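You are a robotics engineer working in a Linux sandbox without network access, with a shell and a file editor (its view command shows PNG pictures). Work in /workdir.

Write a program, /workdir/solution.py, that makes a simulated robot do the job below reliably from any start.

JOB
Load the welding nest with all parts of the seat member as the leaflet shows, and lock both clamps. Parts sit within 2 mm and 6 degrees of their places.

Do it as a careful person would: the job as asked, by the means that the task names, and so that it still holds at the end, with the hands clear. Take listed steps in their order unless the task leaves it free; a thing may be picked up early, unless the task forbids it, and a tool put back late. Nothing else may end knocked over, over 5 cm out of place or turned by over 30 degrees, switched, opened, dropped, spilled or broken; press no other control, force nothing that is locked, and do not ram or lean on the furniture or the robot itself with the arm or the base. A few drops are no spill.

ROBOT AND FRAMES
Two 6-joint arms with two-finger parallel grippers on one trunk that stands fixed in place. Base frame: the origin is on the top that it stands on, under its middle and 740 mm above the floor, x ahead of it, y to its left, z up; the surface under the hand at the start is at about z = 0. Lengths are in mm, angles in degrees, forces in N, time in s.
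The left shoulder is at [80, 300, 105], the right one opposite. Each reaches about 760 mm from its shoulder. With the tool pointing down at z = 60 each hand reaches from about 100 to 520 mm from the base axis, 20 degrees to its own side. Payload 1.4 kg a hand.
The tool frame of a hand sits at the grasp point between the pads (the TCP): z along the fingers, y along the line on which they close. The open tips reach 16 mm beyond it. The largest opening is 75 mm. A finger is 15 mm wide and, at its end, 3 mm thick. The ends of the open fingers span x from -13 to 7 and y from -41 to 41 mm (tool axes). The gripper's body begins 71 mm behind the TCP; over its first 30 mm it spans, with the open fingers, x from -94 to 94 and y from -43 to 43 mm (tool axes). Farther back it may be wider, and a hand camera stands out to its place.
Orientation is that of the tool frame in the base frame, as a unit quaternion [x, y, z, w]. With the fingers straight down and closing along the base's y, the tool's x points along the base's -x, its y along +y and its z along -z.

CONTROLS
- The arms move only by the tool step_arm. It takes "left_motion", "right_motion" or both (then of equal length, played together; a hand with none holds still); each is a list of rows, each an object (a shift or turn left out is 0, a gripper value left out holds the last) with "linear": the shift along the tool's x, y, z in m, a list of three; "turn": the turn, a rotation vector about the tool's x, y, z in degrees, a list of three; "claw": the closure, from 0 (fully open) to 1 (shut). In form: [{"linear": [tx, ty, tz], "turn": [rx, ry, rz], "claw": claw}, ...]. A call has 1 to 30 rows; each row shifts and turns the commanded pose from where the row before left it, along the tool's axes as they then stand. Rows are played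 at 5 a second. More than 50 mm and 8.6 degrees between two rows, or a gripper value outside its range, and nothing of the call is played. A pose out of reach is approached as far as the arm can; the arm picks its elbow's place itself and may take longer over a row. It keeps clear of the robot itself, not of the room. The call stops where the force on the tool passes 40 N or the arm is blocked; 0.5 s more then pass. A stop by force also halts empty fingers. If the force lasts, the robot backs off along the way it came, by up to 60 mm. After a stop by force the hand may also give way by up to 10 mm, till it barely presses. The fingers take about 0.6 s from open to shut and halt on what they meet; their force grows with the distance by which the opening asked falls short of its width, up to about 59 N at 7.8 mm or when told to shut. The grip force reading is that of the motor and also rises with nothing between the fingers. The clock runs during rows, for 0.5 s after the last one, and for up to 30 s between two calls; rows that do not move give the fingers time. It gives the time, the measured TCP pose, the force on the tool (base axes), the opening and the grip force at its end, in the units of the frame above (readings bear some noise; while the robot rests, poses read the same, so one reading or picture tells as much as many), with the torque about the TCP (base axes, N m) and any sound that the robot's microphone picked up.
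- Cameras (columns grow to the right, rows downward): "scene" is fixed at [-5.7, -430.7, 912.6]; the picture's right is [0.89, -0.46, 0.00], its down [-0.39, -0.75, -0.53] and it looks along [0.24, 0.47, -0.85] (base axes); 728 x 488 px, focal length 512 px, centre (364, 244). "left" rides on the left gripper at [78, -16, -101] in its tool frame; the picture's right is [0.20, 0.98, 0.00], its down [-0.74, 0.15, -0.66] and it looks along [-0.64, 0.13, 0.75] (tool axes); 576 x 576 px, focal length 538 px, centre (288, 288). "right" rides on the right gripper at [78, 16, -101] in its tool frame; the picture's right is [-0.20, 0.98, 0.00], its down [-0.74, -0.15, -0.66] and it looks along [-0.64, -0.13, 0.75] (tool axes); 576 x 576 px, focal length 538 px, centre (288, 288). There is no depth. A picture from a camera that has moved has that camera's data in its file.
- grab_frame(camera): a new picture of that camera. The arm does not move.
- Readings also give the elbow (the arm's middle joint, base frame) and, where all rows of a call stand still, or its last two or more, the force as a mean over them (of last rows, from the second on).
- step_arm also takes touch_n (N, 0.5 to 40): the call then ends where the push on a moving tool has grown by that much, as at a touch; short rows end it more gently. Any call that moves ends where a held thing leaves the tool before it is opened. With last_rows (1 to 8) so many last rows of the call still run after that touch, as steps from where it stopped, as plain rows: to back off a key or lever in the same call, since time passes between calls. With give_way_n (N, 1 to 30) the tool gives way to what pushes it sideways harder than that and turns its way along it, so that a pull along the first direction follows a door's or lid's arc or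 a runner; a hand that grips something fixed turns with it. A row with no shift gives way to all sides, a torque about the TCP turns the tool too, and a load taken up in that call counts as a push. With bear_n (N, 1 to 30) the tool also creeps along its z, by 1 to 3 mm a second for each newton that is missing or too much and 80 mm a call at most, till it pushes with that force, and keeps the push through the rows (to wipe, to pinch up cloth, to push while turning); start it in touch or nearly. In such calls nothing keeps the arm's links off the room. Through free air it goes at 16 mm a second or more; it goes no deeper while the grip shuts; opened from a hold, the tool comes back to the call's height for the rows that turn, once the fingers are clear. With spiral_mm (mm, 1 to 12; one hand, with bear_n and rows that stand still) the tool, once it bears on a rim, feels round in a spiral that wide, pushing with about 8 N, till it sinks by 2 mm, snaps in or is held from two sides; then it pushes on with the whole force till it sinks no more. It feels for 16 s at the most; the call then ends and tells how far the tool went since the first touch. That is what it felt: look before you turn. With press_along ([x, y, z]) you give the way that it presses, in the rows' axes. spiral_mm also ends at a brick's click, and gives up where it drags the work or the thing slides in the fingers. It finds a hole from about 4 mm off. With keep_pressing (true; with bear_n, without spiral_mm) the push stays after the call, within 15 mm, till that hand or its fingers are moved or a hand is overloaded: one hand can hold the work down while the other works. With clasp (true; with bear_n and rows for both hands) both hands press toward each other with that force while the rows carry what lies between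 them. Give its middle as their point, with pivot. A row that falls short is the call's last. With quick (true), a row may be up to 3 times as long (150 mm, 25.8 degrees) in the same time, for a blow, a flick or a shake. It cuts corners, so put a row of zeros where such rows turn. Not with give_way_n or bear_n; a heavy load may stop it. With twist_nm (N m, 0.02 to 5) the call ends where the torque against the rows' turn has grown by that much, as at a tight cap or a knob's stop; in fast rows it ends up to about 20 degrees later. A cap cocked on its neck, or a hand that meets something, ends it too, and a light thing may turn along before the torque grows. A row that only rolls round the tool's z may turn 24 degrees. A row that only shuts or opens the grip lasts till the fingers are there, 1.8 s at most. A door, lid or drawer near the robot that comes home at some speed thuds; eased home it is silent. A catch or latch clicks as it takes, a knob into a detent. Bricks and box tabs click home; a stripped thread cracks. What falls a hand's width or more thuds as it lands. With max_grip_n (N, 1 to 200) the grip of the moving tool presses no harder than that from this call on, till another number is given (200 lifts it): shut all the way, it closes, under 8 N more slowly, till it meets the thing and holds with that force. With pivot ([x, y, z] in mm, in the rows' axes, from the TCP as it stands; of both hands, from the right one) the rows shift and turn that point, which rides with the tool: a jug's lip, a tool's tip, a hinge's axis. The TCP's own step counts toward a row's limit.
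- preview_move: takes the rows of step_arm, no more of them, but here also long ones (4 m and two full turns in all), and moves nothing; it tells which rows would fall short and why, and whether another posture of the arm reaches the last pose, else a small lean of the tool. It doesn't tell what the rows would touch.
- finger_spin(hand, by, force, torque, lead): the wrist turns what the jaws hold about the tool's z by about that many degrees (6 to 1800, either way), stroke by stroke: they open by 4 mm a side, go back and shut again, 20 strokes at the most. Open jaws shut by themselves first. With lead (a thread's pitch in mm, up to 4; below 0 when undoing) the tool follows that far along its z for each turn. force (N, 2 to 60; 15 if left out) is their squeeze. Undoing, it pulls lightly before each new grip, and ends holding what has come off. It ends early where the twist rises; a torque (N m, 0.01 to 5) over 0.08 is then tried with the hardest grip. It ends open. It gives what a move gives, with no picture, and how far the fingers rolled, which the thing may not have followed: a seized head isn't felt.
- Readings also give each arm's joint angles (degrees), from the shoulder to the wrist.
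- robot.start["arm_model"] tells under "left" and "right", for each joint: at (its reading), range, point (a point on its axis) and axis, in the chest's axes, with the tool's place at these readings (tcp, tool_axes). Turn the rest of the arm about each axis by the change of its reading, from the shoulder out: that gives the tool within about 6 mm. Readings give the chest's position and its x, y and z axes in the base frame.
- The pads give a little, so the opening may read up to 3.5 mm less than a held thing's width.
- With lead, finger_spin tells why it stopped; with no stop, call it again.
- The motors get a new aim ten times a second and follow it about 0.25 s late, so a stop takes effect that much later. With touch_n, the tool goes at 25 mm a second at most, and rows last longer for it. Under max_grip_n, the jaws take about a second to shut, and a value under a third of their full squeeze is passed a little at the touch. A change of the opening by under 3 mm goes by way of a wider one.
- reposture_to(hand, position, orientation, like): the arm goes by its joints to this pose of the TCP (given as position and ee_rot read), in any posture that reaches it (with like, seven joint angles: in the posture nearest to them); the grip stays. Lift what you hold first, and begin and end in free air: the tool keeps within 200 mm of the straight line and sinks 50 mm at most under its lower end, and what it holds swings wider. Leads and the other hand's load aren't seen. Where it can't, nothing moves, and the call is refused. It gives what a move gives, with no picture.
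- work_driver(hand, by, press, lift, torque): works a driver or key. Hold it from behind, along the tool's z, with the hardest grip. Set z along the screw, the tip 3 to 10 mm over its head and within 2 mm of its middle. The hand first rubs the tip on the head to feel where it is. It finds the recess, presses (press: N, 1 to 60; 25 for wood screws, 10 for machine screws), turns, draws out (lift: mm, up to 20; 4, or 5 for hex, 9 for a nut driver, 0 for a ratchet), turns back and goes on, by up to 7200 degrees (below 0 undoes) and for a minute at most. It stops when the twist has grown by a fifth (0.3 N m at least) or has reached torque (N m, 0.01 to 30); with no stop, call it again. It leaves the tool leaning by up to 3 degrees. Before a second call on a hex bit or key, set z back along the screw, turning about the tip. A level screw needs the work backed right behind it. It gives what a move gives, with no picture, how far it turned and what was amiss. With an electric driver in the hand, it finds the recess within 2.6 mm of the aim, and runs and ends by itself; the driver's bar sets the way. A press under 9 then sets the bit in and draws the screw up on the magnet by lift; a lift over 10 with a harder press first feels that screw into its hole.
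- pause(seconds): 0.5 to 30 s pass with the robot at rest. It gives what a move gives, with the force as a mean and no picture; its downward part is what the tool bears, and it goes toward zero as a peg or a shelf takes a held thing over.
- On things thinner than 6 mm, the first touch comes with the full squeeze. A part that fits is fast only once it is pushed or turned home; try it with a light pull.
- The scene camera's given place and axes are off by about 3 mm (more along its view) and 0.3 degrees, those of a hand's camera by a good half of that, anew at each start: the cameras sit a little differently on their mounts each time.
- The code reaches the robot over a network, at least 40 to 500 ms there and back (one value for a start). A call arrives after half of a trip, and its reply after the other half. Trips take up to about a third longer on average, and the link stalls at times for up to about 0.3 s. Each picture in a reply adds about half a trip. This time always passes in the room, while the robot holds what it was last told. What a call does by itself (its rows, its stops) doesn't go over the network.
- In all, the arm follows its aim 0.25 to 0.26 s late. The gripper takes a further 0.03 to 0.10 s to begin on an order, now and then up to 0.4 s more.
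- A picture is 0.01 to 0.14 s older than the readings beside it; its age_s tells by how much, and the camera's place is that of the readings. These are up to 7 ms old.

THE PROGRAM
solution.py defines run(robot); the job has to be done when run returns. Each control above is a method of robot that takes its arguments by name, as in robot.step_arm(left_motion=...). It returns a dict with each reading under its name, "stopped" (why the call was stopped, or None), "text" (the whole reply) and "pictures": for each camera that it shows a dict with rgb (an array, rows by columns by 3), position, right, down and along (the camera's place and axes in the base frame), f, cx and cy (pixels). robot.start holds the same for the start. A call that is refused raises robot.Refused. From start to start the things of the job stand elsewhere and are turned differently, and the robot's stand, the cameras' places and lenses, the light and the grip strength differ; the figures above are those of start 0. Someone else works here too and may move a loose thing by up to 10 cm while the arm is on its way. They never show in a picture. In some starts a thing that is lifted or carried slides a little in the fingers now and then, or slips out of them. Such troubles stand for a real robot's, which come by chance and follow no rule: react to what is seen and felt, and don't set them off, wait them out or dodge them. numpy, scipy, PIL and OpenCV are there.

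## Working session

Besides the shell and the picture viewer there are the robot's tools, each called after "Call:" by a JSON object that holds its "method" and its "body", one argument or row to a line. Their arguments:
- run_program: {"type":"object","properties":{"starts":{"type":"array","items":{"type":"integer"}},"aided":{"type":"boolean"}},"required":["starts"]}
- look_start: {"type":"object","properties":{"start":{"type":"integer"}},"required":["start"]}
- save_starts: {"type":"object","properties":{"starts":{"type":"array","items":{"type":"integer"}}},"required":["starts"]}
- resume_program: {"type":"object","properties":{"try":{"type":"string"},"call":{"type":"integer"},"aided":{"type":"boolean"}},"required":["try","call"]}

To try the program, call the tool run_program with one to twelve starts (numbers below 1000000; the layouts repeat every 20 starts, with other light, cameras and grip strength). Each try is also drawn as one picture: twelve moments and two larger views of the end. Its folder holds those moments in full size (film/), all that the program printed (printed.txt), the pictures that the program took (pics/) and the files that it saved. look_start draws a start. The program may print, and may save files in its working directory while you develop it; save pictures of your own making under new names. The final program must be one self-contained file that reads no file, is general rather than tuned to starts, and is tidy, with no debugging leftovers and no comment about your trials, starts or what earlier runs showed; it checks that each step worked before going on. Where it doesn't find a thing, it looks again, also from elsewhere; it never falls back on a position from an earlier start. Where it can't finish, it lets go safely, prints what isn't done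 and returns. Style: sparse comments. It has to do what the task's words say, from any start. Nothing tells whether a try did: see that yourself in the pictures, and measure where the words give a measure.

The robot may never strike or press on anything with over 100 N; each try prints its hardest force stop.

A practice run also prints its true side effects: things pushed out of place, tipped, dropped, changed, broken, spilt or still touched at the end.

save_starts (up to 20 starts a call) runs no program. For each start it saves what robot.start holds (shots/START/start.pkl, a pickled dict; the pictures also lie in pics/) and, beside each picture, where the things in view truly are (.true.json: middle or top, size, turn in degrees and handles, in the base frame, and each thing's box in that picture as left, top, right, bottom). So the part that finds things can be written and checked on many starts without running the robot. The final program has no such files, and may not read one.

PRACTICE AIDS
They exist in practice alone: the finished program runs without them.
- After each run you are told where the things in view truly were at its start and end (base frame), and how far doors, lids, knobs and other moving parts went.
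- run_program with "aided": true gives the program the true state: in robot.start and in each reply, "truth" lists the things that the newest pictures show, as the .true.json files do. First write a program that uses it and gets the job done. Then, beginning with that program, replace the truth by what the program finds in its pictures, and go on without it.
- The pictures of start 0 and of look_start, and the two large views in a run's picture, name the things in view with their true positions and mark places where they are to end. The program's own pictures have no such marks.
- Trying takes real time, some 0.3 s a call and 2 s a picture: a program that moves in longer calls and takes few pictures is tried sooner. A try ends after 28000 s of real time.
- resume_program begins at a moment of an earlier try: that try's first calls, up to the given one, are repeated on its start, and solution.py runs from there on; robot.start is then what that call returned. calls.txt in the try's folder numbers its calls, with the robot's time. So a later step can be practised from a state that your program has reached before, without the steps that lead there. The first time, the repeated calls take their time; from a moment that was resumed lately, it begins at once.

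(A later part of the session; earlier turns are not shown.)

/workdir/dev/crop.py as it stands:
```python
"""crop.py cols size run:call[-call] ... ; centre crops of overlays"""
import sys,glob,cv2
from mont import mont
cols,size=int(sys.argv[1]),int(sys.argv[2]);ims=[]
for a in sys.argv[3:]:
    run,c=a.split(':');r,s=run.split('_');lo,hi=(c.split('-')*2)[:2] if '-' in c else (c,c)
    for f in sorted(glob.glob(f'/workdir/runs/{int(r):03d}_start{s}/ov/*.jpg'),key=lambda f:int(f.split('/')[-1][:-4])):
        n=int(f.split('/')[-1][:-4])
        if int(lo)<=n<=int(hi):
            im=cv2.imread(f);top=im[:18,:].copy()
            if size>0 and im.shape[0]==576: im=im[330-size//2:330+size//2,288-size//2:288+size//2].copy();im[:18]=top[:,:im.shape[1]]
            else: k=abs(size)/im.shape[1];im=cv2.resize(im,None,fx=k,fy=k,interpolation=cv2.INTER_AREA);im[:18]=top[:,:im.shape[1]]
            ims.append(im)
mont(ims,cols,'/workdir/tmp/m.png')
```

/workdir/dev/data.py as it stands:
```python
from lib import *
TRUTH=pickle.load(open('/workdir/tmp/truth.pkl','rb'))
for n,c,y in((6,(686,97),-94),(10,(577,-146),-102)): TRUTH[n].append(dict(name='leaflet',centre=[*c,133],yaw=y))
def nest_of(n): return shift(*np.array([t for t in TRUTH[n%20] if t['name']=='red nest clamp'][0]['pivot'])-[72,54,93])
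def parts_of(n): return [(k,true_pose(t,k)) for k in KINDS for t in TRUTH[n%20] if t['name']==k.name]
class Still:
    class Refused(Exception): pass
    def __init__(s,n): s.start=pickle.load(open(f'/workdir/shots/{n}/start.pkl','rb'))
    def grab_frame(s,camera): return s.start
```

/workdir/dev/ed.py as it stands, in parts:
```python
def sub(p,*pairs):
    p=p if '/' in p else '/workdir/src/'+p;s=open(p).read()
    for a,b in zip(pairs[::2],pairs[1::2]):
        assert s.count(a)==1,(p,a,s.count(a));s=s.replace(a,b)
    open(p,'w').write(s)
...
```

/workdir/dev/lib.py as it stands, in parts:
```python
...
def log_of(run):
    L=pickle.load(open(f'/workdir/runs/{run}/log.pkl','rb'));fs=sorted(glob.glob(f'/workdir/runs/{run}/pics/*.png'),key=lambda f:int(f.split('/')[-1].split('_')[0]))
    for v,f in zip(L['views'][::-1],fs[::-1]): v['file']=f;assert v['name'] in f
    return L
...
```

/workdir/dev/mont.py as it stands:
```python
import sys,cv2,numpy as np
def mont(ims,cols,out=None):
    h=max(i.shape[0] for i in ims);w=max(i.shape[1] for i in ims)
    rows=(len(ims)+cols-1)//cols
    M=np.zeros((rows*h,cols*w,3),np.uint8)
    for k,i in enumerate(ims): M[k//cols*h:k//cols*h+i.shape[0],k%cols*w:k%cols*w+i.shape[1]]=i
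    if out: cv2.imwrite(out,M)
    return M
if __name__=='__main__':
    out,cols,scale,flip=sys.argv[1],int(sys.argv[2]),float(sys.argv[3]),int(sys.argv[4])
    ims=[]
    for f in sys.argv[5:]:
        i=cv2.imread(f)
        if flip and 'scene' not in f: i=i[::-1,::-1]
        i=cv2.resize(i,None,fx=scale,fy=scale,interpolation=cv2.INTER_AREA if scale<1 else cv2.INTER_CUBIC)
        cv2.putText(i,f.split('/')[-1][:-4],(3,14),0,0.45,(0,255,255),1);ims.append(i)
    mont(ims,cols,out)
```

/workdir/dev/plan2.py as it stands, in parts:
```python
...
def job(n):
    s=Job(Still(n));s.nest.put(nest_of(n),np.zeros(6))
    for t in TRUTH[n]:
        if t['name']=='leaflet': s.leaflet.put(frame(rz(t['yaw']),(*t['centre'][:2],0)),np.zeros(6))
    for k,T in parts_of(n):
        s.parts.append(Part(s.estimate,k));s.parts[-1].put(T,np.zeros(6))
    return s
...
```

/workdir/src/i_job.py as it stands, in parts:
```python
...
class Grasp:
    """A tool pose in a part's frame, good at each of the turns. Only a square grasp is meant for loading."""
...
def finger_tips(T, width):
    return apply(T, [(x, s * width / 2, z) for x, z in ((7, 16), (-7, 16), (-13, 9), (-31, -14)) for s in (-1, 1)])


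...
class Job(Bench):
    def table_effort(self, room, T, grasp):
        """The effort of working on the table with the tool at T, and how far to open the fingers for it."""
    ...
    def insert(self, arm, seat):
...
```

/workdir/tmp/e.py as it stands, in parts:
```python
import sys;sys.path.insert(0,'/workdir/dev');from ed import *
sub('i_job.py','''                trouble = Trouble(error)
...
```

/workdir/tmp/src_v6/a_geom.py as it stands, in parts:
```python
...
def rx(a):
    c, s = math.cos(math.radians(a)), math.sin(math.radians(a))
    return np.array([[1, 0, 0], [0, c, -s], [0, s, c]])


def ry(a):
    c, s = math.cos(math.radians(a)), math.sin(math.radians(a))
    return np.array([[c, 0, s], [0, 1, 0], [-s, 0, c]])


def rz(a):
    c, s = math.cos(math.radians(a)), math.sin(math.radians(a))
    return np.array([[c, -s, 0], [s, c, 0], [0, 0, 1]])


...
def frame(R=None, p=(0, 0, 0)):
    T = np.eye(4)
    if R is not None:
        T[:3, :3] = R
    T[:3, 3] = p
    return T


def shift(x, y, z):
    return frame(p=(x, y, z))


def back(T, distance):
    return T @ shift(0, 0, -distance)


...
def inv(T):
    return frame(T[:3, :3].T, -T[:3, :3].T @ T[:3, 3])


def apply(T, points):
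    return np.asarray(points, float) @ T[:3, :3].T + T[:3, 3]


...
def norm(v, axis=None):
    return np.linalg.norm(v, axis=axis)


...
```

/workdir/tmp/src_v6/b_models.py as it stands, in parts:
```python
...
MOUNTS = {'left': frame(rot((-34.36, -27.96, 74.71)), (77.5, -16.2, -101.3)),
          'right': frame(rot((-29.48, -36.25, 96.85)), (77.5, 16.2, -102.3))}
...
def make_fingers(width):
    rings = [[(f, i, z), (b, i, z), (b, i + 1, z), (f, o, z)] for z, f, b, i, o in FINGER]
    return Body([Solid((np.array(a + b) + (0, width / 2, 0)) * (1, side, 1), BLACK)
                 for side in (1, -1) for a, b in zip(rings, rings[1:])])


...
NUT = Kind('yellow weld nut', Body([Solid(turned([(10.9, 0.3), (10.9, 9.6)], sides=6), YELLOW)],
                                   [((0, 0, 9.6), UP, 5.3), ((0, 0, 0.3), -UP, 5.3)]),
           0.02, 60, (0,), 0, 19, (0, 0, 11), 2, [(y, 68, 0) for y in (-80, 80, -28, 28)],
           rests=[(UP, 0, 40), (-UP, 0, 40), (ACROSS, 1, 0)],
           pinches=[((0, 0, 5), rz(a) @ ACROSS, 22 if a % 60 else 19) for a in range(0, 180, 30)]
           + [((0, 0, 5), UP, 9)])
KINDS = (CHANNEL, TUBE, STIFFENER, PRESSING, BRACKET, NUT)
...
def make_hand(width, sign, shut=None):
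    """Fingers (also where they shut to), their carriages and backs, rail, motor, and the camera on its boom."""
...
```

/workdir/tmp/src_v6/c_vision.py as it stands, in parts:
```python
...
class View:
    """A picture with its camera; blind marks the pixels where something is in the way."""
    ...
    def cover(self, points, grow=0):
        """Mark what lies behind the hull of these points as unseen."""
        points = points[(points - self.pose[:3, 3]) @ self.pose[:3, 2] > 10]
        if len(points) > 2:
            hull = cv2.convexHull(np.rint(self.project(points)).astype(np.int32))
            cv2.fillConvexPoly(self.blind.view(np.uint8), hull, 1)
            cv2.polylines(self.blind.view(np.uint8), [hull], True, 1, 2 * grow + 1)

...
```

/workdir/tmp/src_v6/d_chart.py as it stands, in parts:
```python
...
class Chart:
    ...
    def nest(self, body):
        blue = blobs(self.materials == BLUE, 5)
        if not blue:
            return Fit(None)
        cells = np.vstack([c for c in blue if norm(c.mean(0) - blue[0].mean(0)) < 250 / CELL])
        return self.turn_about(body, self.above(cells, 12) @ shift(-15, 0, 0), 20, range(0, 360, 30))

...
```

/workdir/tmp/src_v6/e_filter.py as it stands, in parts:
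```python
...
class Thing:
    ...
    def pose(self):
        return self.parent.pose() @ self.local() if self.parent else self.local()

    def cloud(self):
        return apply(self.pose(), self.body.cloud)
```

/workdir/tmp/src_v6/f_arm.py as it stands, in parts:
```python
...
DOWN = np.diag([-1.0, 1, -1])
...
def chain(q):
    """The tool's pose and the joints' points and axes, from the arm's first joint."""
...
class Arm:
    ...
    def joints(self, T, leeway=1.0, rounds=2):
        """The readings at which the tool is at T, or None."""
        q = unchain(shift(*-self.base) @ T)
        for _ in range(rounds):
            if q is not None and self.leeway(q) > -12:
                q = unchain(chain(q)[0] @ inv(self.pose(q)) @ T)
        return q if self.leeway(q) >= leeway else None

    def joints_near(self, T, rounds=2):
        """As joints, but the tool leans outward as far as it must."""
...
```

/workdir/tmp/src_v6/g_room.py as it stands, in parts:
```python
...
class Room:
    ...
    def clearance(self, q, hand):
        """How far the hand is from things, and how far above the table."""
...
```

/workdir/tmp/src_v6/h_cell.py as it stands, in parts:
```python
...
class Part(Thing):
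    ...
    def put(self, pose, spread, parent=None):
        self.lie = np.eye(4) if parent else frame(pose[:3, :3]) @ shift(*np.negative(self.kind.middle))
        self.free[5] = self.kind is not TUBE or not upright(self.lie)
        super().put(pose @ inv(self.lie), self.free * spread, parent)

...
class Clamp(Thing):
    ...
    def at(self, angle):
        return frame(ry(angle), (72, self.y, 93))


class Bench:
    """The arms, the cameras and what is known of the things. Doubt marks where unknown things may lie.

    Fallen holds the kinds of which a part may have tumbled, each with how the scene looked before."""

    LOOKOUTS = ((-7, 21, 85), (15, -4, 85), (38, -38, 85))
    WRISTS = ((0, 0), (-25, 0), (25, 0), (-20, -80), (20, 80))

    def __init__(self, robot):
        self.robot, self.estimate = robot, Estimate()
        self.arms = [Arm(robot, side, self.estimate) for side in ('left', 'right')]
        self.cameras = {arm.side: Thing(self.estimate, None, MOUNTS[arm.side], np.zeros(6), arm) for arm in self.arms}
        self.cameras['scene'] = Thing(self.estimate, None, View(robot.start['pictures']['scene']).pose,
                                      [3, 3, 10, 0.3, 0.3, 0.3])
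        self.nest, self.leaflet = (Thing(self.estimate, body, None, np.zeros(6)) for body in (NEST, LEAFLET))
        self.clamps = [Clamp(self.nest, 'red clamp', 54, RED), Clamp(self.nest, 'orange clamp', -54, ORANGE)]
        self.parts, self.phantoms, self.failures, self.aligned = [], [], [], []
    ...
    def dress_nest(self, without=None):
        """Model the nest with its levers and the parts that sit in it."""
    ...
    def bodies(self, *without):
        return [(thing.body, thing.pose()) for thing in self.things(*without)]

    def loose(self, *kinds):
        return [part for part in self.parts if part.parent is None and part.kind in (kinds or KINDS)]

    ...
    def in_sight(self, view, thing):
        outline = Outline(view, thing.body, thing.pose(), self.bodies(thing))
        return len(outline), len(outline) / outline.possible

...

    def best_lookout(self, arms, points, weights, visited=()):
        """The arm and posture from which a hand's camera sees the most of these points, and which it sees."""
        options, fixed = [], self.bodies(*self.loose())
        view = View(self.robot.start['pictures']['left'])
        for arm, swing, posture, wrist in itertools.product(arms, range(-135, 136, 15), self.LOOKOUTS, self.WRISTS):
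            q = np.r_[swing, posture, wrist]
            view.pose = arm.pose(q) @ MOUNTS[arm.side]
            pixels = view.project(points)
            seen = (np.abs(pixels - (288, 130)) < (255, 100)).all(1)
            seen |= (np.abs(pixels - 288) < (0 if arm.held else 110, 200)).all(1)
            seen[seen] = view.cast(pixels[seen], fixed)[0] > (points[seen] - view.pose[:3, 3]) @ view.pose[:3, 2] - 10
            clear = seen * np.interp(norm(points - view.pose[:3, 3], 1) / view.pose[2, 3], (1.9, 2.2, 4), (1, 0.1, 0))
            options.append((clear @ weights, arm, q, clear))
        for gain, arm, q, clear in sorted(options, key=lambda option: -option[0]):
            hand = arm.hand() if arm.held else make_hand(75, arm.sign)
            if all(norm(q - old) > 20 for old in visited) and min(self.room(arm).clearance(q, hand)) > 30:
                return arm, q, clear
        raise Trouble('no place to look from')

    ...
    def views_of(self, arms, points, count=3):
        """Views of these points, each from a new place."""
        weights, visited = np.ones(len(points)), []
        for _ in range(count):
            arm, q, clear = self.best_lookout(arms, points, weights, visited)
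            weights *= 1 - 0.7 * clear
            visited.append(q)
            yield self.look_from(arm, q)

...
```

```bash
cd /workdir; cat dev/fake.py; cat dev/plan2.py; cat dev/x_drop.py; cat dev/lib.py | head -40
```

```text
"""kinematic dry run without pictures"""
import sys,pickle
src=open('/workdir/solution.py').read();exec(src)
class Fake:
    class Refused(Exception): pass
    def __init__(s,n):
        s.start=pickle.load(open(f'/workdir/shots/{n}/start.pkl','rb'))
        s.start['truth']=sum([l['truth'] for l in pickle.load(open(f'/workdir/runs/006_start{n}/log.pkl','rb')) if l['tag']=='scene'],[])
        import json;s.start['truth']+=json.load(open(f'/workdir/shots/{n}/pics/000_scene.true.json'))['things']
        s.r=dict(s.start);s.A={h:Arm(s,h,Estimate()) for h in('left','right')};s.T={h:chain(a.q)[0] for h,a in s.A.items()}
    def step_arm(s,**k):
        for h,a in s.A.items():
            for row in k.get(h+'_motion',[]):
                d=np.r_[1000*np.array(row.get('linear',[0,0,0])),row.get('turn',[0,0,0])];assert norm(d[:3])<50 and norm(d[3:])<8.6
                s.T[h]=nudge(s.T[h],d);assert a.leeway(unchain(s.T[h]))>-.5
                if 'claw' in row: s.r[h+'_width']=75*(1-row['claw']) or CUR['w']
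            q=unchain(s.T[h]);g=a.sign;s.r[h+'_joint angles']=[-g*q[0],q[1],0,q[2]+90,q[3],90+g*q[4],-g*q[5]];s.r[h+'_position']=list(s.T[h][:3,3]+a.base)
        return {**s.r,'stopped':None,'text':''}
    def grab_frame(s,camera): return {**s.start,'stopped':None,'text':''}
Bench.observe=lambda s,v,t,*a,**k:Fit(t.pose(),1,1,100)
Job.see_nest=lambda *a:True
@wrapm(Job,'pick')
def _(old,s,arm,part,*a): CUR['w']=a[1].width;return old(s,arm,part,*a)
os.chdir('/workdir/tmp');run(Fake(int(sys.argv[1])))
from data import *
Grasp.desc=property(lambda g:f"w{g.width} {'square' if g.square else ''} cost {g.cost:.0f} at {g.pose[:3,3].round()}")
def job(n):
    s=Job(Still(n));s.nest.put(nest_of(n),np.zeros(6))
    for t in TRUTH[n]:
        if t['name']=='leaflet': s.leaflet.put(frame(rz(t['yaw']),(*t['centre'][:2],0)),np.zeros(6))
    for k,T in parts_of(n):
        s.parts.append(Part(s.estimate,k));s.parts[-1].put(T,np.zeros(6))
    return s
if __name__=='__main__':
  for n in eval(sys.argv[1]):
    s=job(n)
    for kind in KINDS:
        for p in [p for p in s.parts if p.kind is kind]:
            t=time.time();e,a,g,turn=s.plan(p,p.pose(),{},0)
            if e>8:
                d=''
                if a:
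                    T=p.pose()@turn@g.pose;room=s.room(a,p);w=s.table_effort(room,T,g)[1]
                    H=make_hand(g.width,a.sign).joined(kind.hull,inv(T)@p.pose())
                    d=f"{a.side} {g.desc} w{w} q {a.joints(T).round()} open {[round(room.clearance(a.joints_near(back(T,x)),make_hand(w,a.sign))[0]) for x in (0,20,40,60)]} shut {[round(room.clearance(a.joints_near(back(T,x)),H)[0]) for x in (0,20,40,60,80)]}"
                print(n,kind.name.split()[-1],(p.pose()-s.nest.pose())[:2,3].round(),f'e{e:.0f} {time.time()-t:.0f}s',d)
        s.parts=[p for p in s.parts if p.kind is not kind]
RNG={};DROPS={}
LIMITS[:]=3000,700,60
class Skip(Exception): pass
@wrapm(Arm,'play')
def _(old,s,rows,**k):
    moving=[i for i,r in enumerate(rows) if 'linear' in r]
    if s.held and len(moving)>3 and not CUR.get('nodrop') and DROPS.get(CUR['load'],0)<MOST:
        low=s.held.cloud()[:,2].min();near=norm((s.held.pose()-CUR['job'].nest.pose())[:2,3]*(3,1))<120
        if low>(92 if near else 25):
            hit=[i for i in moving if RNG['r'].random()<RATE]
            if hit:
                i=hit[0];DROPS[CUR['load']]=DROPS.get(CUR['load'],0)+1;rows=(rows+[{}]*3)[:i+3];rows[i]={**rows[i],'claw':1-(s.width+16)/75}
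                old(s,rows);P('  NOTE drop',name_of(s.held),'at',(s.held.pose()-CUR['job'].nest.pose())[:3,3],'from',low.round());CUR['dropped']=s.held.kind.name;CUR['told']=set()
                old(s,[{'claw':1},{}])
                s.aim,s.adrift=s.q.copy(),True;raise Trouble('drop did not take')
    return old(s,rows,**k)
@wrapm(Bench,'look')
def _(old,s,name):
    v=old(s,name)
    for t in v.truth or []:
        key=(t['name'],*np.round(np.array(t['centre'])/3))
        if key not in CUR.setdefault('known',set()):
            CUR['known'].add(key)
            if t['name']==CUR.get('dropped') and not s.holding(): P('  NOTE fell to',np.array(t['centre'])-CUR['job'].nest.pose()[:3,3].round(),'tilt',t['tilt']);CUR['dropped']=None
    return v
@wrapm(Job,'fetch')
def _(old,s,kind,gives):
    try: return old(s,kind,gives)
    except Trouble as e:
        if 'to be found' in str(e): raise Skip()
        raise
@wrapm(Job,'load')
def _(old,s,kind,seat):
    CUR['load']=id(seat);CUR['k']=0
    try: old(s,kind,seat);P('  NOTE loaded',kind.name) if id(seat) in DROPS else 0
    except (Skip,Trouble) as e:
        P('  NOTE SKIPPED',kind.name,e);print('SKIPPED',kind.name,e)
        if kind in(CHANNEL,PRESSING) or s.holding(): raise Trouble('skipped')
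Job.lock=lambda s:None
RATE,MOST=1/28,1
def EXPERIMENT(robot):
    RNG['r']=np.random.default_rng(int(abs(robot.start['pictures']['scene']['position'][0])*1000));_run(robot)
import os
os.environ['OPENBLAS_NUM_THREADS']='1'
import glob,pickle,sys,json,time
for _f in sorted(glob.glob('/workdir/src/*.py')): exec(compile(open(_f).read(),_f,'exec'))
np.set_printoptions(precision=2,suppress=True,linewidth=190)
from mont import mont
def draw(view,items,scale=1,others=(),gamma=0.7,spacing=3,flip=True):
    im=(255*(view.rgb/255)**gamma).astype(np.uint8)[...,::-1].copy()
    e=view.blind^ndimage.binary_erosion(view.blind); im[e]=(255,100,0)
    im=cv2.resize(im,None,fx=scale,fy=scale,interpolation=cv2.INTER_CUBIC)
    cols=[(0,255,0),(0,0,255),(255,0,255),(0,255,255),(255,255,0)]
    for k,(b,T) in enumerate(items):
        o=Outline(view,b,T,list(others)+[x for x in items if x[1] is not T],spacing)
        for u,v in (view.project(apply(T,o.points))+0.5)*scale:
            if 0<=u<im.shape[1] and 0<=v<im.shape[0]: im[int(v),int(u)]=cols[k%5]
    return im[::-1,::-1].copy() if flip and view.width==view.height else im
def load_view(run,v,pose=None):
    f=v['file']
    p=json.load(open(f[:-3]+'json'));p['rgb']=cv2.imread(f)[...,::-1]
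    w=View(p,v['pose'] if pose is None else pose);w.blind=np.unpackbits(v['blind']).reshape(w.blind.shape).astype(bool);return w
def log_of(run):
    L=pickle.load(open(f'/workdir/runs/{run}/log.pkl','rb'));fs=sorted(glob.glob(f'/workdir/runs/{run}/pics/*.png'),key=lambda f:int(f.split('/')[-1].split('_')[0]))
    for v,f in zip(L['views'][::-1],fs[::-1]): v['file']=f;assert v['name'] in f
    return L
KIND={k.name.split()[-1]:k for k in KINDS}
def true_pose(t,kind):
    R=rz(t['yaw']);return frame(R,(np.array(t['centre'])-R@(kind.body.low+kind.body.high)/2)*(1,1,0))
```

```bash
cd /workdir; cat dev/data.py | head -40; python3 - <<'E'
import sys;sys.path.insert(0,'/workdir/dev')
from ed import *
sub('h_cell.py','''    def best_lookout(self, arms, points, weights, visited=()):
        """The arm and posture from which a hand's camera sees the most of these points, and which it sees."""
        options, fixed = [], self.bodies(*self.loose())
        view = View(self.robot.start['pictures']['left'])
        for arm, swing, posture, wrist in itertools.product(arms, range(-135, 136, 15), self.LOOKOUTS, self.WRISTS):
            q = np.r_[swing, posture, wrist]
            view.pose = arm.pose(q) @ MOUNTS[arm.side]
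''','''    def lookouts(self, arm, point=None):
        """Postures that overlook the table, and some that aim the open part of the hand's picture at a point."""
        found = [np.hstack(q) for q in itertools.product(range(-135, 136, 15), self.LOOKOUTS, self.WRISTS)]
        for *wrist, distance in [] if point is None else itertools.product(*self.AIMS):
            x, y, _ = point - arm.base
            R = chain((math.degrees(math.atan2(y, x)), 0, 0, *wrist))[0][:3, :3]
            found.append(arm.joints(frame(R, point - R @ apply(MOUNTS[arm.side], (0, -0.3 * distance, distance))), 5, 0))
        return [q for q in found if q is not None]

    def best_lookout(self, arms, points, weights, visited=(), middle=None):
        """The arm and posture from which a hand's camera sees the most of these points, and which it sees."""
        options, fixed = [], self.bodies(*self.loose())
        view = View(self.robot.start['pictures']['left'])
        for arm, q in ((arm, q) for arm in arms for q in self.lookouts(arm, middle)):
            view.pose = arm.pose(q) @ MOUNTS[arm.side]
''','''    WRISTS = ((0, 0), (-25, 0), (25, 0), (-20, -80), (20, 80))
''','''    WRISTS = ((0, 0), (-25, 0), (25, 0), (-20, -80), (20, 80))
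    AIMS = ((55, 80, 105), (-30, 0, 30), (-80, -40, 0, 40, 80), (180, 260))
''','''self.best_lookout(arms, points, weights, visited)
''','''self.best_lookout(arms, points, weights, visited, np.average(points, 0, weights))
''')
E
cat > dev/look0.py <<'E'
from plan2 import *
for n in eval(sys.argv[1]):
    s=job(n);view=View(s.robot.start['pictures']['left'])
    for arm in s.arms:
        view.blind[:]=False;view.pose=MOUNTS[arm.side]
        for solid in make_fingers(75).solids: view.cover(solid.points,5)
        view.blind[500:]=True;out=[]
        for c in s.clamps:
            for angle in (98,-3):
                c.angle=angle;s.dress_nest()
                pts=np.vstack([apply(s.nest.pose()@c.at(a),c.body.cloud[::20]) for a in (angle,45)]);r=[]
                for mid in (None,pts.mean(0)):
                    t=time.time();a,q,cl=s.best_lookout([arm],pts,np.ones(len(pts)),(),mid);t=time.time()-t
                    view.pose=arm.pose(q)@MOUNTS[arm.side];s.dress_nest(c);c.put(c.at(angle),np.zeros(6),s.nest);k,sh=s.in_sight(view,c);s.dress_nest();r.append(f'{k}/{sh:.1f}')
                out.append(f'{c.name[0]}{angle}: '+'>'.join(r))
            c.angle=98
        print(n,s.nest.pose()[:2,3],arm.side,*out,f'{t:.1f}s',q.round())
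E
python3 dev/look0.py "[4,17,6,0,11,15,7]"
```

```text
from lib import *
TRUTH=pickle.load(open('/workdir/tmp/truth.pkl','rb'))
for n,c,y in((6,(686,97),-94),(10,(577,-146),-102)): TRUTH[n].append(dict(name='leaflet',centre=[*c,133],yaw=y))
def nest_of(n): return shift(*np.array([t for t in TRUTH[n%20] if t['name']=='red nest clamp'][0]['pivot'])-[72,54,93])
def parts_of(n): return [(k,true_pose(t,k)) for k in KINDS for t in TRUTH[n%20] if t['name']==k.name]
class Still:
    class Refused(Exception): pass
    def __init__(s,n): s.start=pickle.load(open(f'/workdir/shots/{n}/start.pkl','rb'))
    def grab_frame(s,camera): return s.start
4 [315. 300.] left r98: 31/0.2>114/0.7 r-3: 63/0.3>100/0.6 o98: 55/0.3>99/0.6 o-3: 57/0.3>104/0.7 0.2s [ -6. -33.  19.  69.  -2. -76.]
4 [315. 300.] right r98: 30/0.3>30/0.3 r-3: 15/0.1>15/0.1 o98: 55/0.4>55/0.4 o-3: 63/0.4>114/0.6 0.1s [ 62.  43. -64.  76.  -1. -39.]
17 [265. 250.] left r98: 9/0.1>108/0.7 r-3: 52/0.3>99/0.6 o98: 0/0.0>87/0.6 o-3: 70/0.3>93/0.6 0.2s [-17. -40.  21.  74.  -3. -75.]
17 [265. 250.] right r98: 40/0.3>40/0.3 r-3: 48/0.3>48/0.3 o98: 96/0.6>129/0.7 o-3: 89/0.5>114/0.6 0.2s [ 64.  18. -24.  61.  -1. -38.]
6 [315. 200.] left r98: 0/0.0>97/0.6 r-3: 56/0.3>95/0.6 o98: 37/0.3>108/0.7 o-3: 66/0.3>111/0.6 0.2s [-31. -30.  20.  65.   3.  76.]
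6 [315. 200.] right r98: 57/0.4>57/0.4 r-3: 86/0.6>114/0.7 o98: 75/0.4>124/0.7 o-3: 97/0.5>117/0.6 0.2s [ 57.  14. -19.  60.  -1. -38.]
0 [315. 100.] left r98: 30/0.2>110/0.7 r-3: 59/0.3>118/0.7 o98: 53/0.3>110/0.7 o-3: 84/0.4>123/0.7 0.1s [-43. -17.  11.  61.   2.  37.]
0 [315. 100.] right r98: 0/0.0>124/0.7 r-3: 60/0.3>135/0.7 o98: 34/0.2>130/0.7 o-3: 47/0.2>117/0.6 0.1s [ 51.  -4.   1.  58.  -1. -38.]
11 [265. -50.] left r98: 73/0.4>103/0.5 r-3: 67/0.3>115/0.6 o98: 54/0.2>125/0.7 o-3: 73/0.3>131/0.7 0.1s [-60.   0.  -3.  58.   1.  38.]
11 [265. -50.] right r98: 0/0.0>132/0.7 r-3: 69/0.3>129/0.7 o98: 58/0.3>124/0.7 o-3: 43/0.2>119/0.7 0.1s [ 42. -34.  22.  68.  -3. -76.]
15 [ 315. -100.] left r98: 6/0.0>105/0.5 r-3: 45/0.2>118/0.6 o98: 0/0.0>127/0.7 o-3: 60/0.3>131/0.7 0.1s [-58.  16. -22.  60.   1.  38.]
15 [ 315. -100.] right r98: 24/0.2>126/0.7 r-3: 79/0.4>114/0.6 o98: 30/0.2>133/0.7 o-3: 59/0.3>119/0.7 0.1s [ 30. -31.  20.  65.  -3. -76.]
7 [ 315. -200.] left r98: 76/0.4>119/0.6 r-3: 65/0.3>111/0.6 o98: 56/0.4>56/0.4 o-3: 86/0.6>114/0.7 0.1s [-63.  42. -61.  74.   1.  79.]
7 [ 315. -200.] right r98: 37/0.3>124/0.7 r-3: 62/0.3>112/0.6 o98: 0/0.0>111/0.7 o-3: 36/0.2>116/0.7 0.1s [ 14. -36.  22.  69.  -3. -75.]
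```

```bash
cd /workdir; python3 dev/plan2.py "range(20)" | awk '{e=$0; sub(/.*\] e/,"",e); if (e+0>25) print}' | cut -c1-190; python3 dev/crop.py 4 -420 34_666:728-738 34_666:766-770 34_666:801-810
```

```text
3 tube [134.   5.] e56 17s left w18  cost 7 at [-3. -1. 30.] w30 q [ -4.  35. -10.  72.  24. -93.] open [5, 7, 11, 4] shut [5, 7, 12, 4, 2]
4 nut [148. -39.] e67 4s left w19  cost 7 at [ 1. -1. 20.] w31 q [  1.  48. -28.  80.  -3. -55.] open [3, 7, 6, 7] shut [3, 5, 5, 5, 3]
6 nut [157. -16.] e49 4s left w22  cost 13 at [ 0. -1. 19.] w34 q [-13.  50. -33.  78.   4. -54.] open [6, 8, 11, 13] shut [6, 8, 11, 13, 15]
7 tube [140.  51.] e33 13s left w18  cost 12 at [ 5.  1. 30.] w30 q [ -36.   58.  -36.   46.  -33. -113.] open [12, 14, 15, 16] shut [12, 14, 11, 10, 20]
8 tube [142. -42.] e44 13s left w18  cost 16 at [ 7.  0. 39.] w30 q [-27.  46. -13.  75.  41.  63.] open [7, 10, 11, 13] shut [9, 10, 11, 10, 19]
10 bracket [-186. -243.] e62 2s right w2  cost 15 at [47. -5. 21.] w14 q [-18.  11.  48.  66. -19. -26.] open [4, 10, 12, 14] shut [-5, 4, 12, 14, 16]
16 nut [153.  33.] e30 7s left w19  cost 16 at [ 7.  1. 20.] w41 q [ -4.  54. -27.  74. -37. -59.] open [12, 16, 15, 16] shut [8, 13, 14, 15, 12]
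17 tube [181. -26.] e27 23s left w18  cost 8 at [-1. -1. 39.] w40 q [-12.  34. -11.  63.  10. -31.] open [8, 11, 11, 15] shut [8, 11, 11, 8, 6]
18 tube [137.  49.] e49 14s left w18  cost 23 at [ 5.  1. 37.] w40 q [ -35.   63.  -43.   47.  -42. -101.] open [7, 7, 9, 10] shut [7, 7, 9, 11, 21]
```

View /workdir/tmp/m.png

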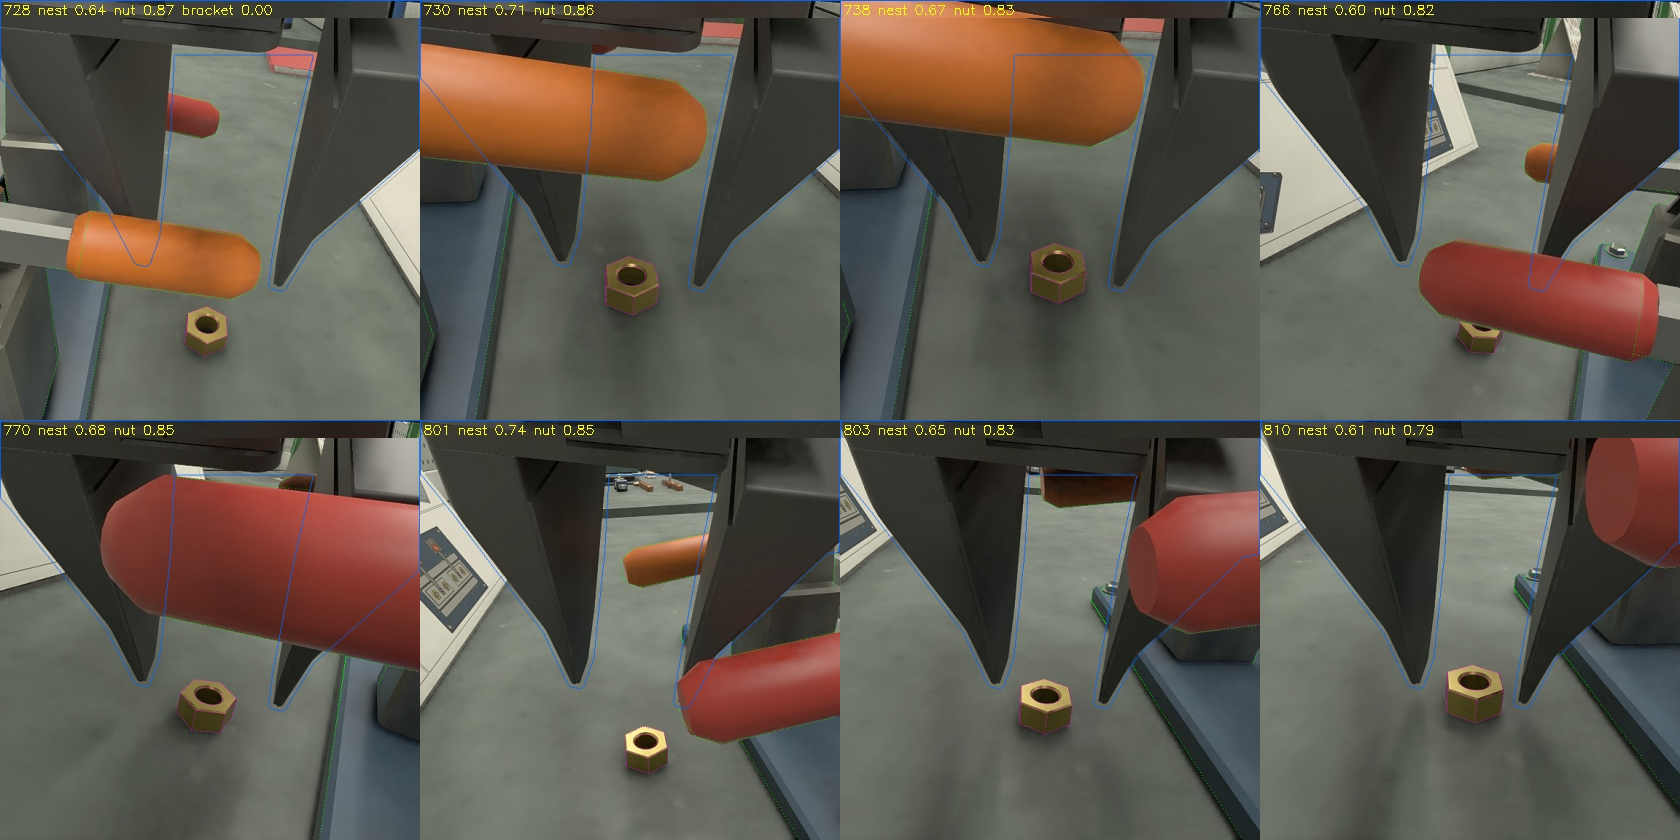

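```bash
cd /workdir; cat > dev/stuck.py <<'E'
from plan2 import *
run,lo,hi=sys.argv[1],int(sys.argv[2]),int(sys.argv[3]);L=log_of(run);n=int(run.split('start')[1])%20
s=job(n);s.estimate.mean[:len(s.arms)*0+66]=L['mean'][:66];s.nest.put(L['nest'],np.zeros(6))
views=[v for v in L['views'] if lo-3<=v['n']<=hi and v['name']!='scene']
for m in L['moves']:
    if lo<=m['n']<=hi:
        k=m['side']=='right';a=s.arms[k];v=[v for v in views if v['n']<=m['n']][-1]
        N=[o for o in v['obs'] if o['name']=='nest'][0]
        C=inv(N['fit'])@N['cam']@inv(MOUNTS[m['side']])@inv(a.pose(v['q'][k]))
        T=C@a.pose(m['q']);G=C@a.pose(m['path'][-1]);H=make_hand(round(v['w'][k]),a.sign)
        p=apply(inv(T),s.nest.body.cloud);d=np.array([(p@x.planes[:,:3].T+x.planes[:,3]).max(1) for x in H.solids])
        o=np.argsort(d.min(1))[:2]
        print(m['n'],'at',T[:3,3].round(),'err',(T-G)[:3,3].round(1),'F',m['F'].round(),'low',round(apply(T,H.points)[:,2].min(),1),*[f"| s{i} {d[i].min():.1f} {p[d[i].argmin()].round()}" for i in o])
E
python3 dev/stuck.py 034_start666 729 748;python3 dev/stuck.py 034_start666 767 781; python3 dev/stuck.py 034_start666 802 820
```

```text
729 at [156. -20.  33.] err [ 0.1 -1.4 -1.7] F [-1. -0.  2.] low 17.0 | s7 5.1 [ 19.  24. -65.] | s2 6.3 [ 18.  19. -60.]
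731 at [155. -16.  24.] err [-2.3 -1.3  2.4] F [ 2. -3.  8.] low 8.2 | s7 4.7 [-68.  55. -54.] | s2 5.4 [ 21.  23. -75.]
732 at [155. -16.  24.] err [-1.9 -1.7  2.7] F [ 0. -1.  1.] low 8.5 | s7 5.0 [-68.  56. -54.] | s2 5.5 [ 21.  23. -74.]
733 at [155. -16.  25.] err [-1.7 -1.7  2.8] F [-5.  1. -0.] low 8.8 | s7 5.2 [-68.  56. -54.] | s2 5.8 [ 21.  23. -74.]
734 at [155. -17.  24.] err [-1.7 -2.8  2.5] F [-5.  1. -1.] low 8.5 | s2 4.8 [ 20.  23. -74.] | s7 5.2 [-69.  56. -54.]
735 at [155. -17.  24.] err [-1.3 -2.   2.6] F [-4.  2. -1.] low 8.5 | s2 4.8 [ 20.  23. -74.] | s7 5.2 [-69.  56. -54.]
736 at [155. -17.  24.] err [-1.2 -1.9  2.4] F [-1.  1. -1.] low 8.4 | s2 4.8 [ 20.  23. -74.] | s7 5.1 [-69.  56. -54.]
737 at [156. -16.  24.] err [-1.2 -1.2  2.6] F [-2.  1.  0.] low 8.6 | s7 5.0 [-68.  56. -54.] | s2 5.5 [ 21.  24. -74.]
739 at [156. -17.  24.] err [-1.1 -3.1  5.3] F [0. 0. 2.] low 8.3 | s2 4.8 [ 20.  24. -74.] | s7 4.8 [-69.  57. -54.]
740 at [157. -17.  24.] err [-0.7 -2.3  5.2] F [0. 0. 2.] low 8.2 | s2 4.3 [ 19.  24. -74.] | s7 5.0 [-69.  57. -54.]
741 at [157. -17.  24.] err [-0.6 -1.7  5.1] F [-3.  1.  0.] low 8.2 | s2 4.3 [ 19.  24. -74.] | s7 5.2 [-69.  57. -54.]
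742 at [157. -16.  24.] err [-0.  -0.2  4.9] F [ 5. -4.  4.] low 7.9 | s7 4.2 [-68.  56. -55.] | s2 5.5 [ 21.  24. -75.]
743 at [157. -16.  24.] err [-0.6 -1.7  4.6] F [ 2. -1.  2.] low 8.0 | s7 4.5 [-67.  57. -55.] | s9 5.6 [-69.  30. -45.]
744 at [157. -16.  24.] err [-0.6 -1.9  4.9] F [ 2. -2.  2.] low 8.0 | s7 4.5 [-67.  57. -55.] | s9 5.6 [-69.  30. -45.]
745 at [157. -16.  24.] err [-0.3 -2.   5. ] F [-1.  1.  1.] low 8.1 | s7 4.7 [-67.  57. -55.] | s2 5.7 [ 21.  24. -75.]
746 at [157. -16.  24.] err [-0.1 -2.1  5.1] F [-4. -0.  0.] low 8.1 | s7 4.7 [-67.  57. -55.] | s2 5.7 [ 21.  24. -75.]
747 at [157. -16.  24.] err [-0.  -2.2  5. ] F [-3. -0. -0.] low 8.1 | s7 4.7 [-67.  57. -55.] | s9 5.6 [-69.  30. -45.]
748 at [157. -16.  25.] err [ 0.2 -2.3  5.5] F [-7.  3. -2.] low 8.6 | s7 5.0 [-67.  57. -54.] | s9 5.8 [-69.  31. -44.]
767 at [158.  -7.  32.] err [-1.5 -0.5 -3.7] F [-0.  0.  2.] low 13.3 | s8 1.0 [-53. -25. -32.] | s4 8.2 [-51. -25. -29.]
768 at [159.  -6.  32.] err [-0.2  1.1 -3.6] F [2. 0. 0.] low 13.7 | s8 2.1 [-54. -26. -31.] | s4 9.3 [-52. -26. -29.]
769 at [159.  -5.  35.] err [-0.1  0.6 -2. ] F [ 5. -0.  2.] low 16.0 | s8 3.5 [-54. -26. -29.] | s3 9.8 [-51. -27. -23.]
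771 at [155. -11.  22.] err [-4.5  3.4 -0.9] F [1. 3. 6.] low 3.5 | s8 -1.1 [-53. -24. -39.] | s4 3.4 [-53. -24. -39.]
772 at [156. -10.  23.] err [-3.2  6.   0. ] F [0. 1. 1.] low 3.7 | s8 -0.8 [-53. -24. -39.] | s4 3.6 [-53. -24. -39.]
773 at [156. -11.  23.] err [-3.3  5.7 -0.2] F [-2.  2.  1.] low 4.1 | s8 -0.7 [-52. -24. -39.] | s4 3.5 [-52. -24. -39.]
774 at [156. -11.  23.] err [-3.   5.8 -0.1] F [-3.  0. -1.] low 4.1 | s8 -0.5 [-52. -24. -39.] | s4 3.5 [-52. -24. -39.]
775 at [157. -11.  23.] err [-2.7  5.8  0.1] F [-4.  2. -0.] low 4.2 | s8 -0.4 [-52. -25. -39.] | s4 3.5 [-52. -25. -39.]
776 at [157. -11.  23.] err [-2.6  5.8 -0. ] F [-2.  1. -0.] low 4.2 | s8 -0.4 [-52. -25. -39.] | s4 3.4 [-52. -25. -39.]
777 at [156. -11.  23.] err [-2.9  5.7 -0. ] F [2. 1. 1.] low 4.2 | s8 -0.7 [-52. -24. -39.] | s4 3.5 [-52. -24. -39.]
778 at [156. -10.  24.] err [-3.3  6.7  0.3] F [5. 2. 3.] low 5.1 | s8 -1.1 [-52. -24. -39.] | s4 3.6 [-52. -24. -39.]
779 at [157. -10.  24.] err [-2.7  6.7 -0.3] F [7. 1. 3.] low 4.9 | s8 -0.8 [-53. -24. -39.] | s4 3.7 [-53. -24. -39.]
780 at [157. -10.  23.] err [-2.9  6.6 -0.3] F [5. 1. 3.] low 4.8 | s8 -0.7 [-53. -24. -39.] | s4 3.7 [-53. -24. -39.]
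781 at [157. -10.  23.] err [-2.5  6.6 -0.3] F [3. 1. 2.] low 4.8 | s8 -0.4 [-53. -25. -39.] | s4 3.7 [-53. -25. -39.]
802 at [158. -10.  33.] err [-1.   0.8 -1.5] F [-8.  1. -2.] low 17.5 | s6 1.9 [ 16. -49. -68.] | s9 3.7 [-58.  13. -33.]
804 at [155. -13.  18.] err [-3.3  2.6 -3.9] F [1. 2. 5.] low 2.0 | s9 -0.1 [-61.  18. -44.] | s8 1.2 [-66. -17. -48.]
805 at [157. -13.  19.] err [-2.1  2.9 -3. ] F [4. 1. 1.] low 3.2 | s9 0.3 [-61.  17. -43.] | s8 1.6 [-66. -18. -47.]
806 at [157. -14.  21.] err [-1.4  1.8 -1.8] F [-1.  1. -1.] low 5.0 | s9 0.7 [-60.  16. -41.] | s8 1.1 [-64. -19. -46.]
807 at [158. -14.  21.] err [-1.3  1.1 -1.7] F [-2.  1.  0.] low 5.2 | s9 0.9 [-60.  16. -41.] | s8 1.0 [-64. -19. -46.]
808 at [158. -15.  21.] err [-1.4  0.8 -1.6] F [-1.  1.  0.] low 5.2 | s8 0.7 [-64. -19. -46.] | s9 0.9 [-60.  16. -41.]
809 at [160. -16.  23.] err [ 1.1 -0.4  0.4] F [4. 0. 1.] low 6.9 | s8 0.8 [-63. -21. -45.] | s9 2.6 [-58.  14. -39.]
811 at [160. -15.  22.] err [2.4 1.  3.2] F [2. 1. 1.] low 6.5 | s8 1.3 [-64. -21. -45.] | s9 2.3 [-59.  15. -38.]
812 at [159. -15.  22.] err [2.8 0.9 3.7] F [-5.  1. -0.] low 6.7 | s8 1.4 [-64. -20. -45.] | s9 2.2 [-59.  15. -39.]
813 at [159. -15.  22.] err [2.3 0.8 3.4] F [-6.  0. -1.] low 6.5 | s8 1.2 [-63. -20. -45.] | s9 2.0 [-59.  15. -38.]
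814 at [159. -15.  22.] err [2.3 1.4 3.2] F [-6.  0. -2.] low 6.2 | s8 1.7 [-64. -20. -45.] | s9 2.2 [-60.  15. -40.]
815 at [159. -15.  22.] err [1.9 0.4 3.1] F [-5.  0. -2.] low 6.2 | s8 1.3 [-64. -20. -45.] | s9 2.1 [-59.  15. -40.]
816 at [158. -15.  22.] err [1.8 0.9 3.1] F [-6.  0. -1.] low 6.0 | s8 1.4 [-64. -20. -45.] | s9 2.2 [-59.  15. -40.]
817 at [158. -15.  22.] err [1.6 0.8 2.7] F [-1. -0. -0.] low 5.7 | s8 1.2 [-64. -21. -45.] | s9 2.2 [-59.  15. -39.]
818 at [158. -14.  21.] err [1.  1.2 2.3] F [-4.  0. -0.] low 5.1 | s8 2.2 [-60. -15. -42.] | s9 2.2 [-61.  15. -40.]
819 at [159. -13.  22.] err [1.3 0.3 2.8] F [-7.  0. -1.] low 5.6 | s8 1.8 [-63. -15. -44.] | s9 3.2 [-62.  14. -39.]
820 at [158. -13.  21.] err [1.  0.4 1.6] F [-2.  0.  0.] low 4.4 | s8 1.7 [-64. -15. -44.] | s9 3.3 [-62.  14. -40.]
```

```bash
cd /workdir; cat > dev/plan3.py <<'E'
from plan2 import *
def make(kind,turn,roll,pitch,along,shallow):
    width=kind.width if kind is not NUT else 22
    cost=(pitch/13)**2+abs(roll)/(1 if kind is NUT else 2)+6*(kind is NUT)+abs(along)+shallow*(2 if kind is NUT else .5)
    T=frame(rz(turn))@shift(along,0,shallow)@frame(rx(roll)@ry(-pitch)@DOWN,kind.hold)
    floor=max(2,kind.tips+shallow-width*math.sin(math.radians(abs(roll))))
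    T=back(T,(finger_tips(T,width)[:,2].min()-floor)/T[2,2])
    return Grasp(T,width,cost,(floor-kind.body.high[2]-8)/T[2,2])
rng=np.random.default_rng(0)
for n,kind in eval(sys.argv[1]):
    s=job(n);s.parts=[p for p in s.parts if KINDS.index(p.kind)>=KINDS.index(kind)]
    p=min(s.loose(kind),key=lambda p:norm((p.pose()-s.nest.pose())[:2,3]-(150,0)))
    lo,hi=np.array([(-180,-16,-46,-4,0),(180,16,46,4,3)] if kind is NUT else [(-180,-22,-46,-3,0),(180,22,46,3,10)],float)
    for a in s.arms:
        room=s.room(a,p)
        def f(x): g=make(kind,*x);return g.cost+s.table_effort(room,p.pose()@g.pose,g)[0]
        X=[(f(x),x) for x in rng.uniform(lo,hi,(2500,5))];X.sort(key=lambda o:o[0]);out=[]
        for e,x in X[:5]:
            if e>1e4: break
            for k in range(120):
                y=np.clip(x+rng.normal(size=5)*(6,4,5,1.5,1.5)*rng.uniform(.2,1.2),lo-(99,0,0,0,0),hi+(99,0,0,0,0));g=f(y)
                if g<e: e,x=g,y
            out.append((e,x))
        for e,x in sorted(out,key=lambda o:o[0])[:2]:
            g=make(kind,*x);T=p.pose()@g.pose;w=s.table_effort(room,T,g)[1]
            print(n,kind.name[-4:],a.side,f'e{e:.0f} cost {g.cost:.0f}',x.round(),'w',w,'q',a.joints(T).round(),[round(room.clearance(a.joints_near(back(T,d)),make_hand(w,a.sign))[0]) for d in (0,20,40,60)],flush=True)
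E
python3 dev/plan3.py "[(4,NUT),(6,NUT),(16,NUT),(3,TUBE)]" > tmp/a.txt & python3 dev/plan3.py "[(7,TUBE),(8,TUBE),(18,TUBE)]" > tmp/b.txt; wait; cat tmp/a.txt tmp/b.txt
```

```text
4  nut left e48 cost 18 [-28.  -3. -37.   0.   0.] w 34 q [-24.  51. -22.  79.  32.  63.] [8, 13, 14, 15]
4  nut left e50 cost 22 [-24.   0. -35.   2.   3.] w 34 q [-24.  51. -22.  78.  31.  59.] [8, 13, 11, 13]
6  nut left e38 cost 14 [-109.    4.   -1.    4.    0.] w 34 q [-12.  48. -30.  74.   1. -48.] [8, 10, 10, 10]
6  nut left e40 cost 16 [-107.    6.   -1.    2.    1.] w 34 q [-12.  50. -34.  78.   2. -51.] [8, 11, 12, 11]
16  nut left e29 cost 16 [ 17.  -0. -40.  -0.   0.] w 44 q [ -3.  46. -11.  61. -40. -78.] [11, 14, 16, 15]
16  nut left e29 cost 18 [ 16.  -1. -40.   2.   0.] w 44 q [ -3.  47. -12.  62. -39. -77.] [12, 15, 16, 16]
3 tube left e41 cost 5 [166.   0.  -4.  -0.  10.] w 30 q [ -1.  42. -24.  76.   0.  14.] [6, 11, 15, 17]
3 tube left e42 cost 5 [-201.    1.   -0.   -0.   10.] w 30 q [ -2.  37. -16.  69.   0.  20.] [6, 10, 13, 17]
7 tube left e29 cost 18 [-50.  -7. -45.   0.   5.] w 30 q [ -34.   63.  -43.   49.  -42. -108.] [15, 16, 17, 18]
7 tube left e29 cost 18 [-49.  -7. -44.   1.   5.] w 30 q [ -35.   62.  -41.   48.  -41. -109.] [15, 16, 17, 18]
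7 tube right e70 cost 14 [-10.  -0. -34.   3.  10.] w 30 q [ 39.  50. -25.  79. -31. -66.] [4, 7, 9, 11]
7 tube right e73 cost 10 [-12.  -0. -29.   2.   5.] w 30 q [ 37.  49. -25.  78. -27. -66.] [3, 5, 6, 9]
8 tube left e38 cost 14 [183.   1. -40.   1.   6.] w 30 q [-26.  46. -14.  75.  37.  63.] [8, 9, 10, 11]
8 tube left e38 cost 12 [-176.    0.  -39.    1.    5.] w 30 q [-26.  47. -16.  76.  35.  62.] [8, 9, 9, 11]
18 tube left e31 cost 16 [ 20.  -7. -43.  -0.   3.] w 30 q [ -35.   63.  -44.   51.  -40. -108.] [12, 13, 14, 16]
18 tube left e34 cost 21 [ 20.  -7. -45.   2.   6.] w 30 q [ -34.   63.  -42.   49.  -43. -107.] [13, 14, 15, 17]
18 tube right e114 cost 17 [ 68.   6. -38.  -0.  10.] w 30 q [ 40.  48. -20.  78. -36. -73.] [1, 4, 6, 8]
18 tube right e116 cost 11 [-92.   8. -23.   3.   1.] w 30 q [  7.  49. -28.  76.  24.  48.] [1, 1, 2, 4]
```

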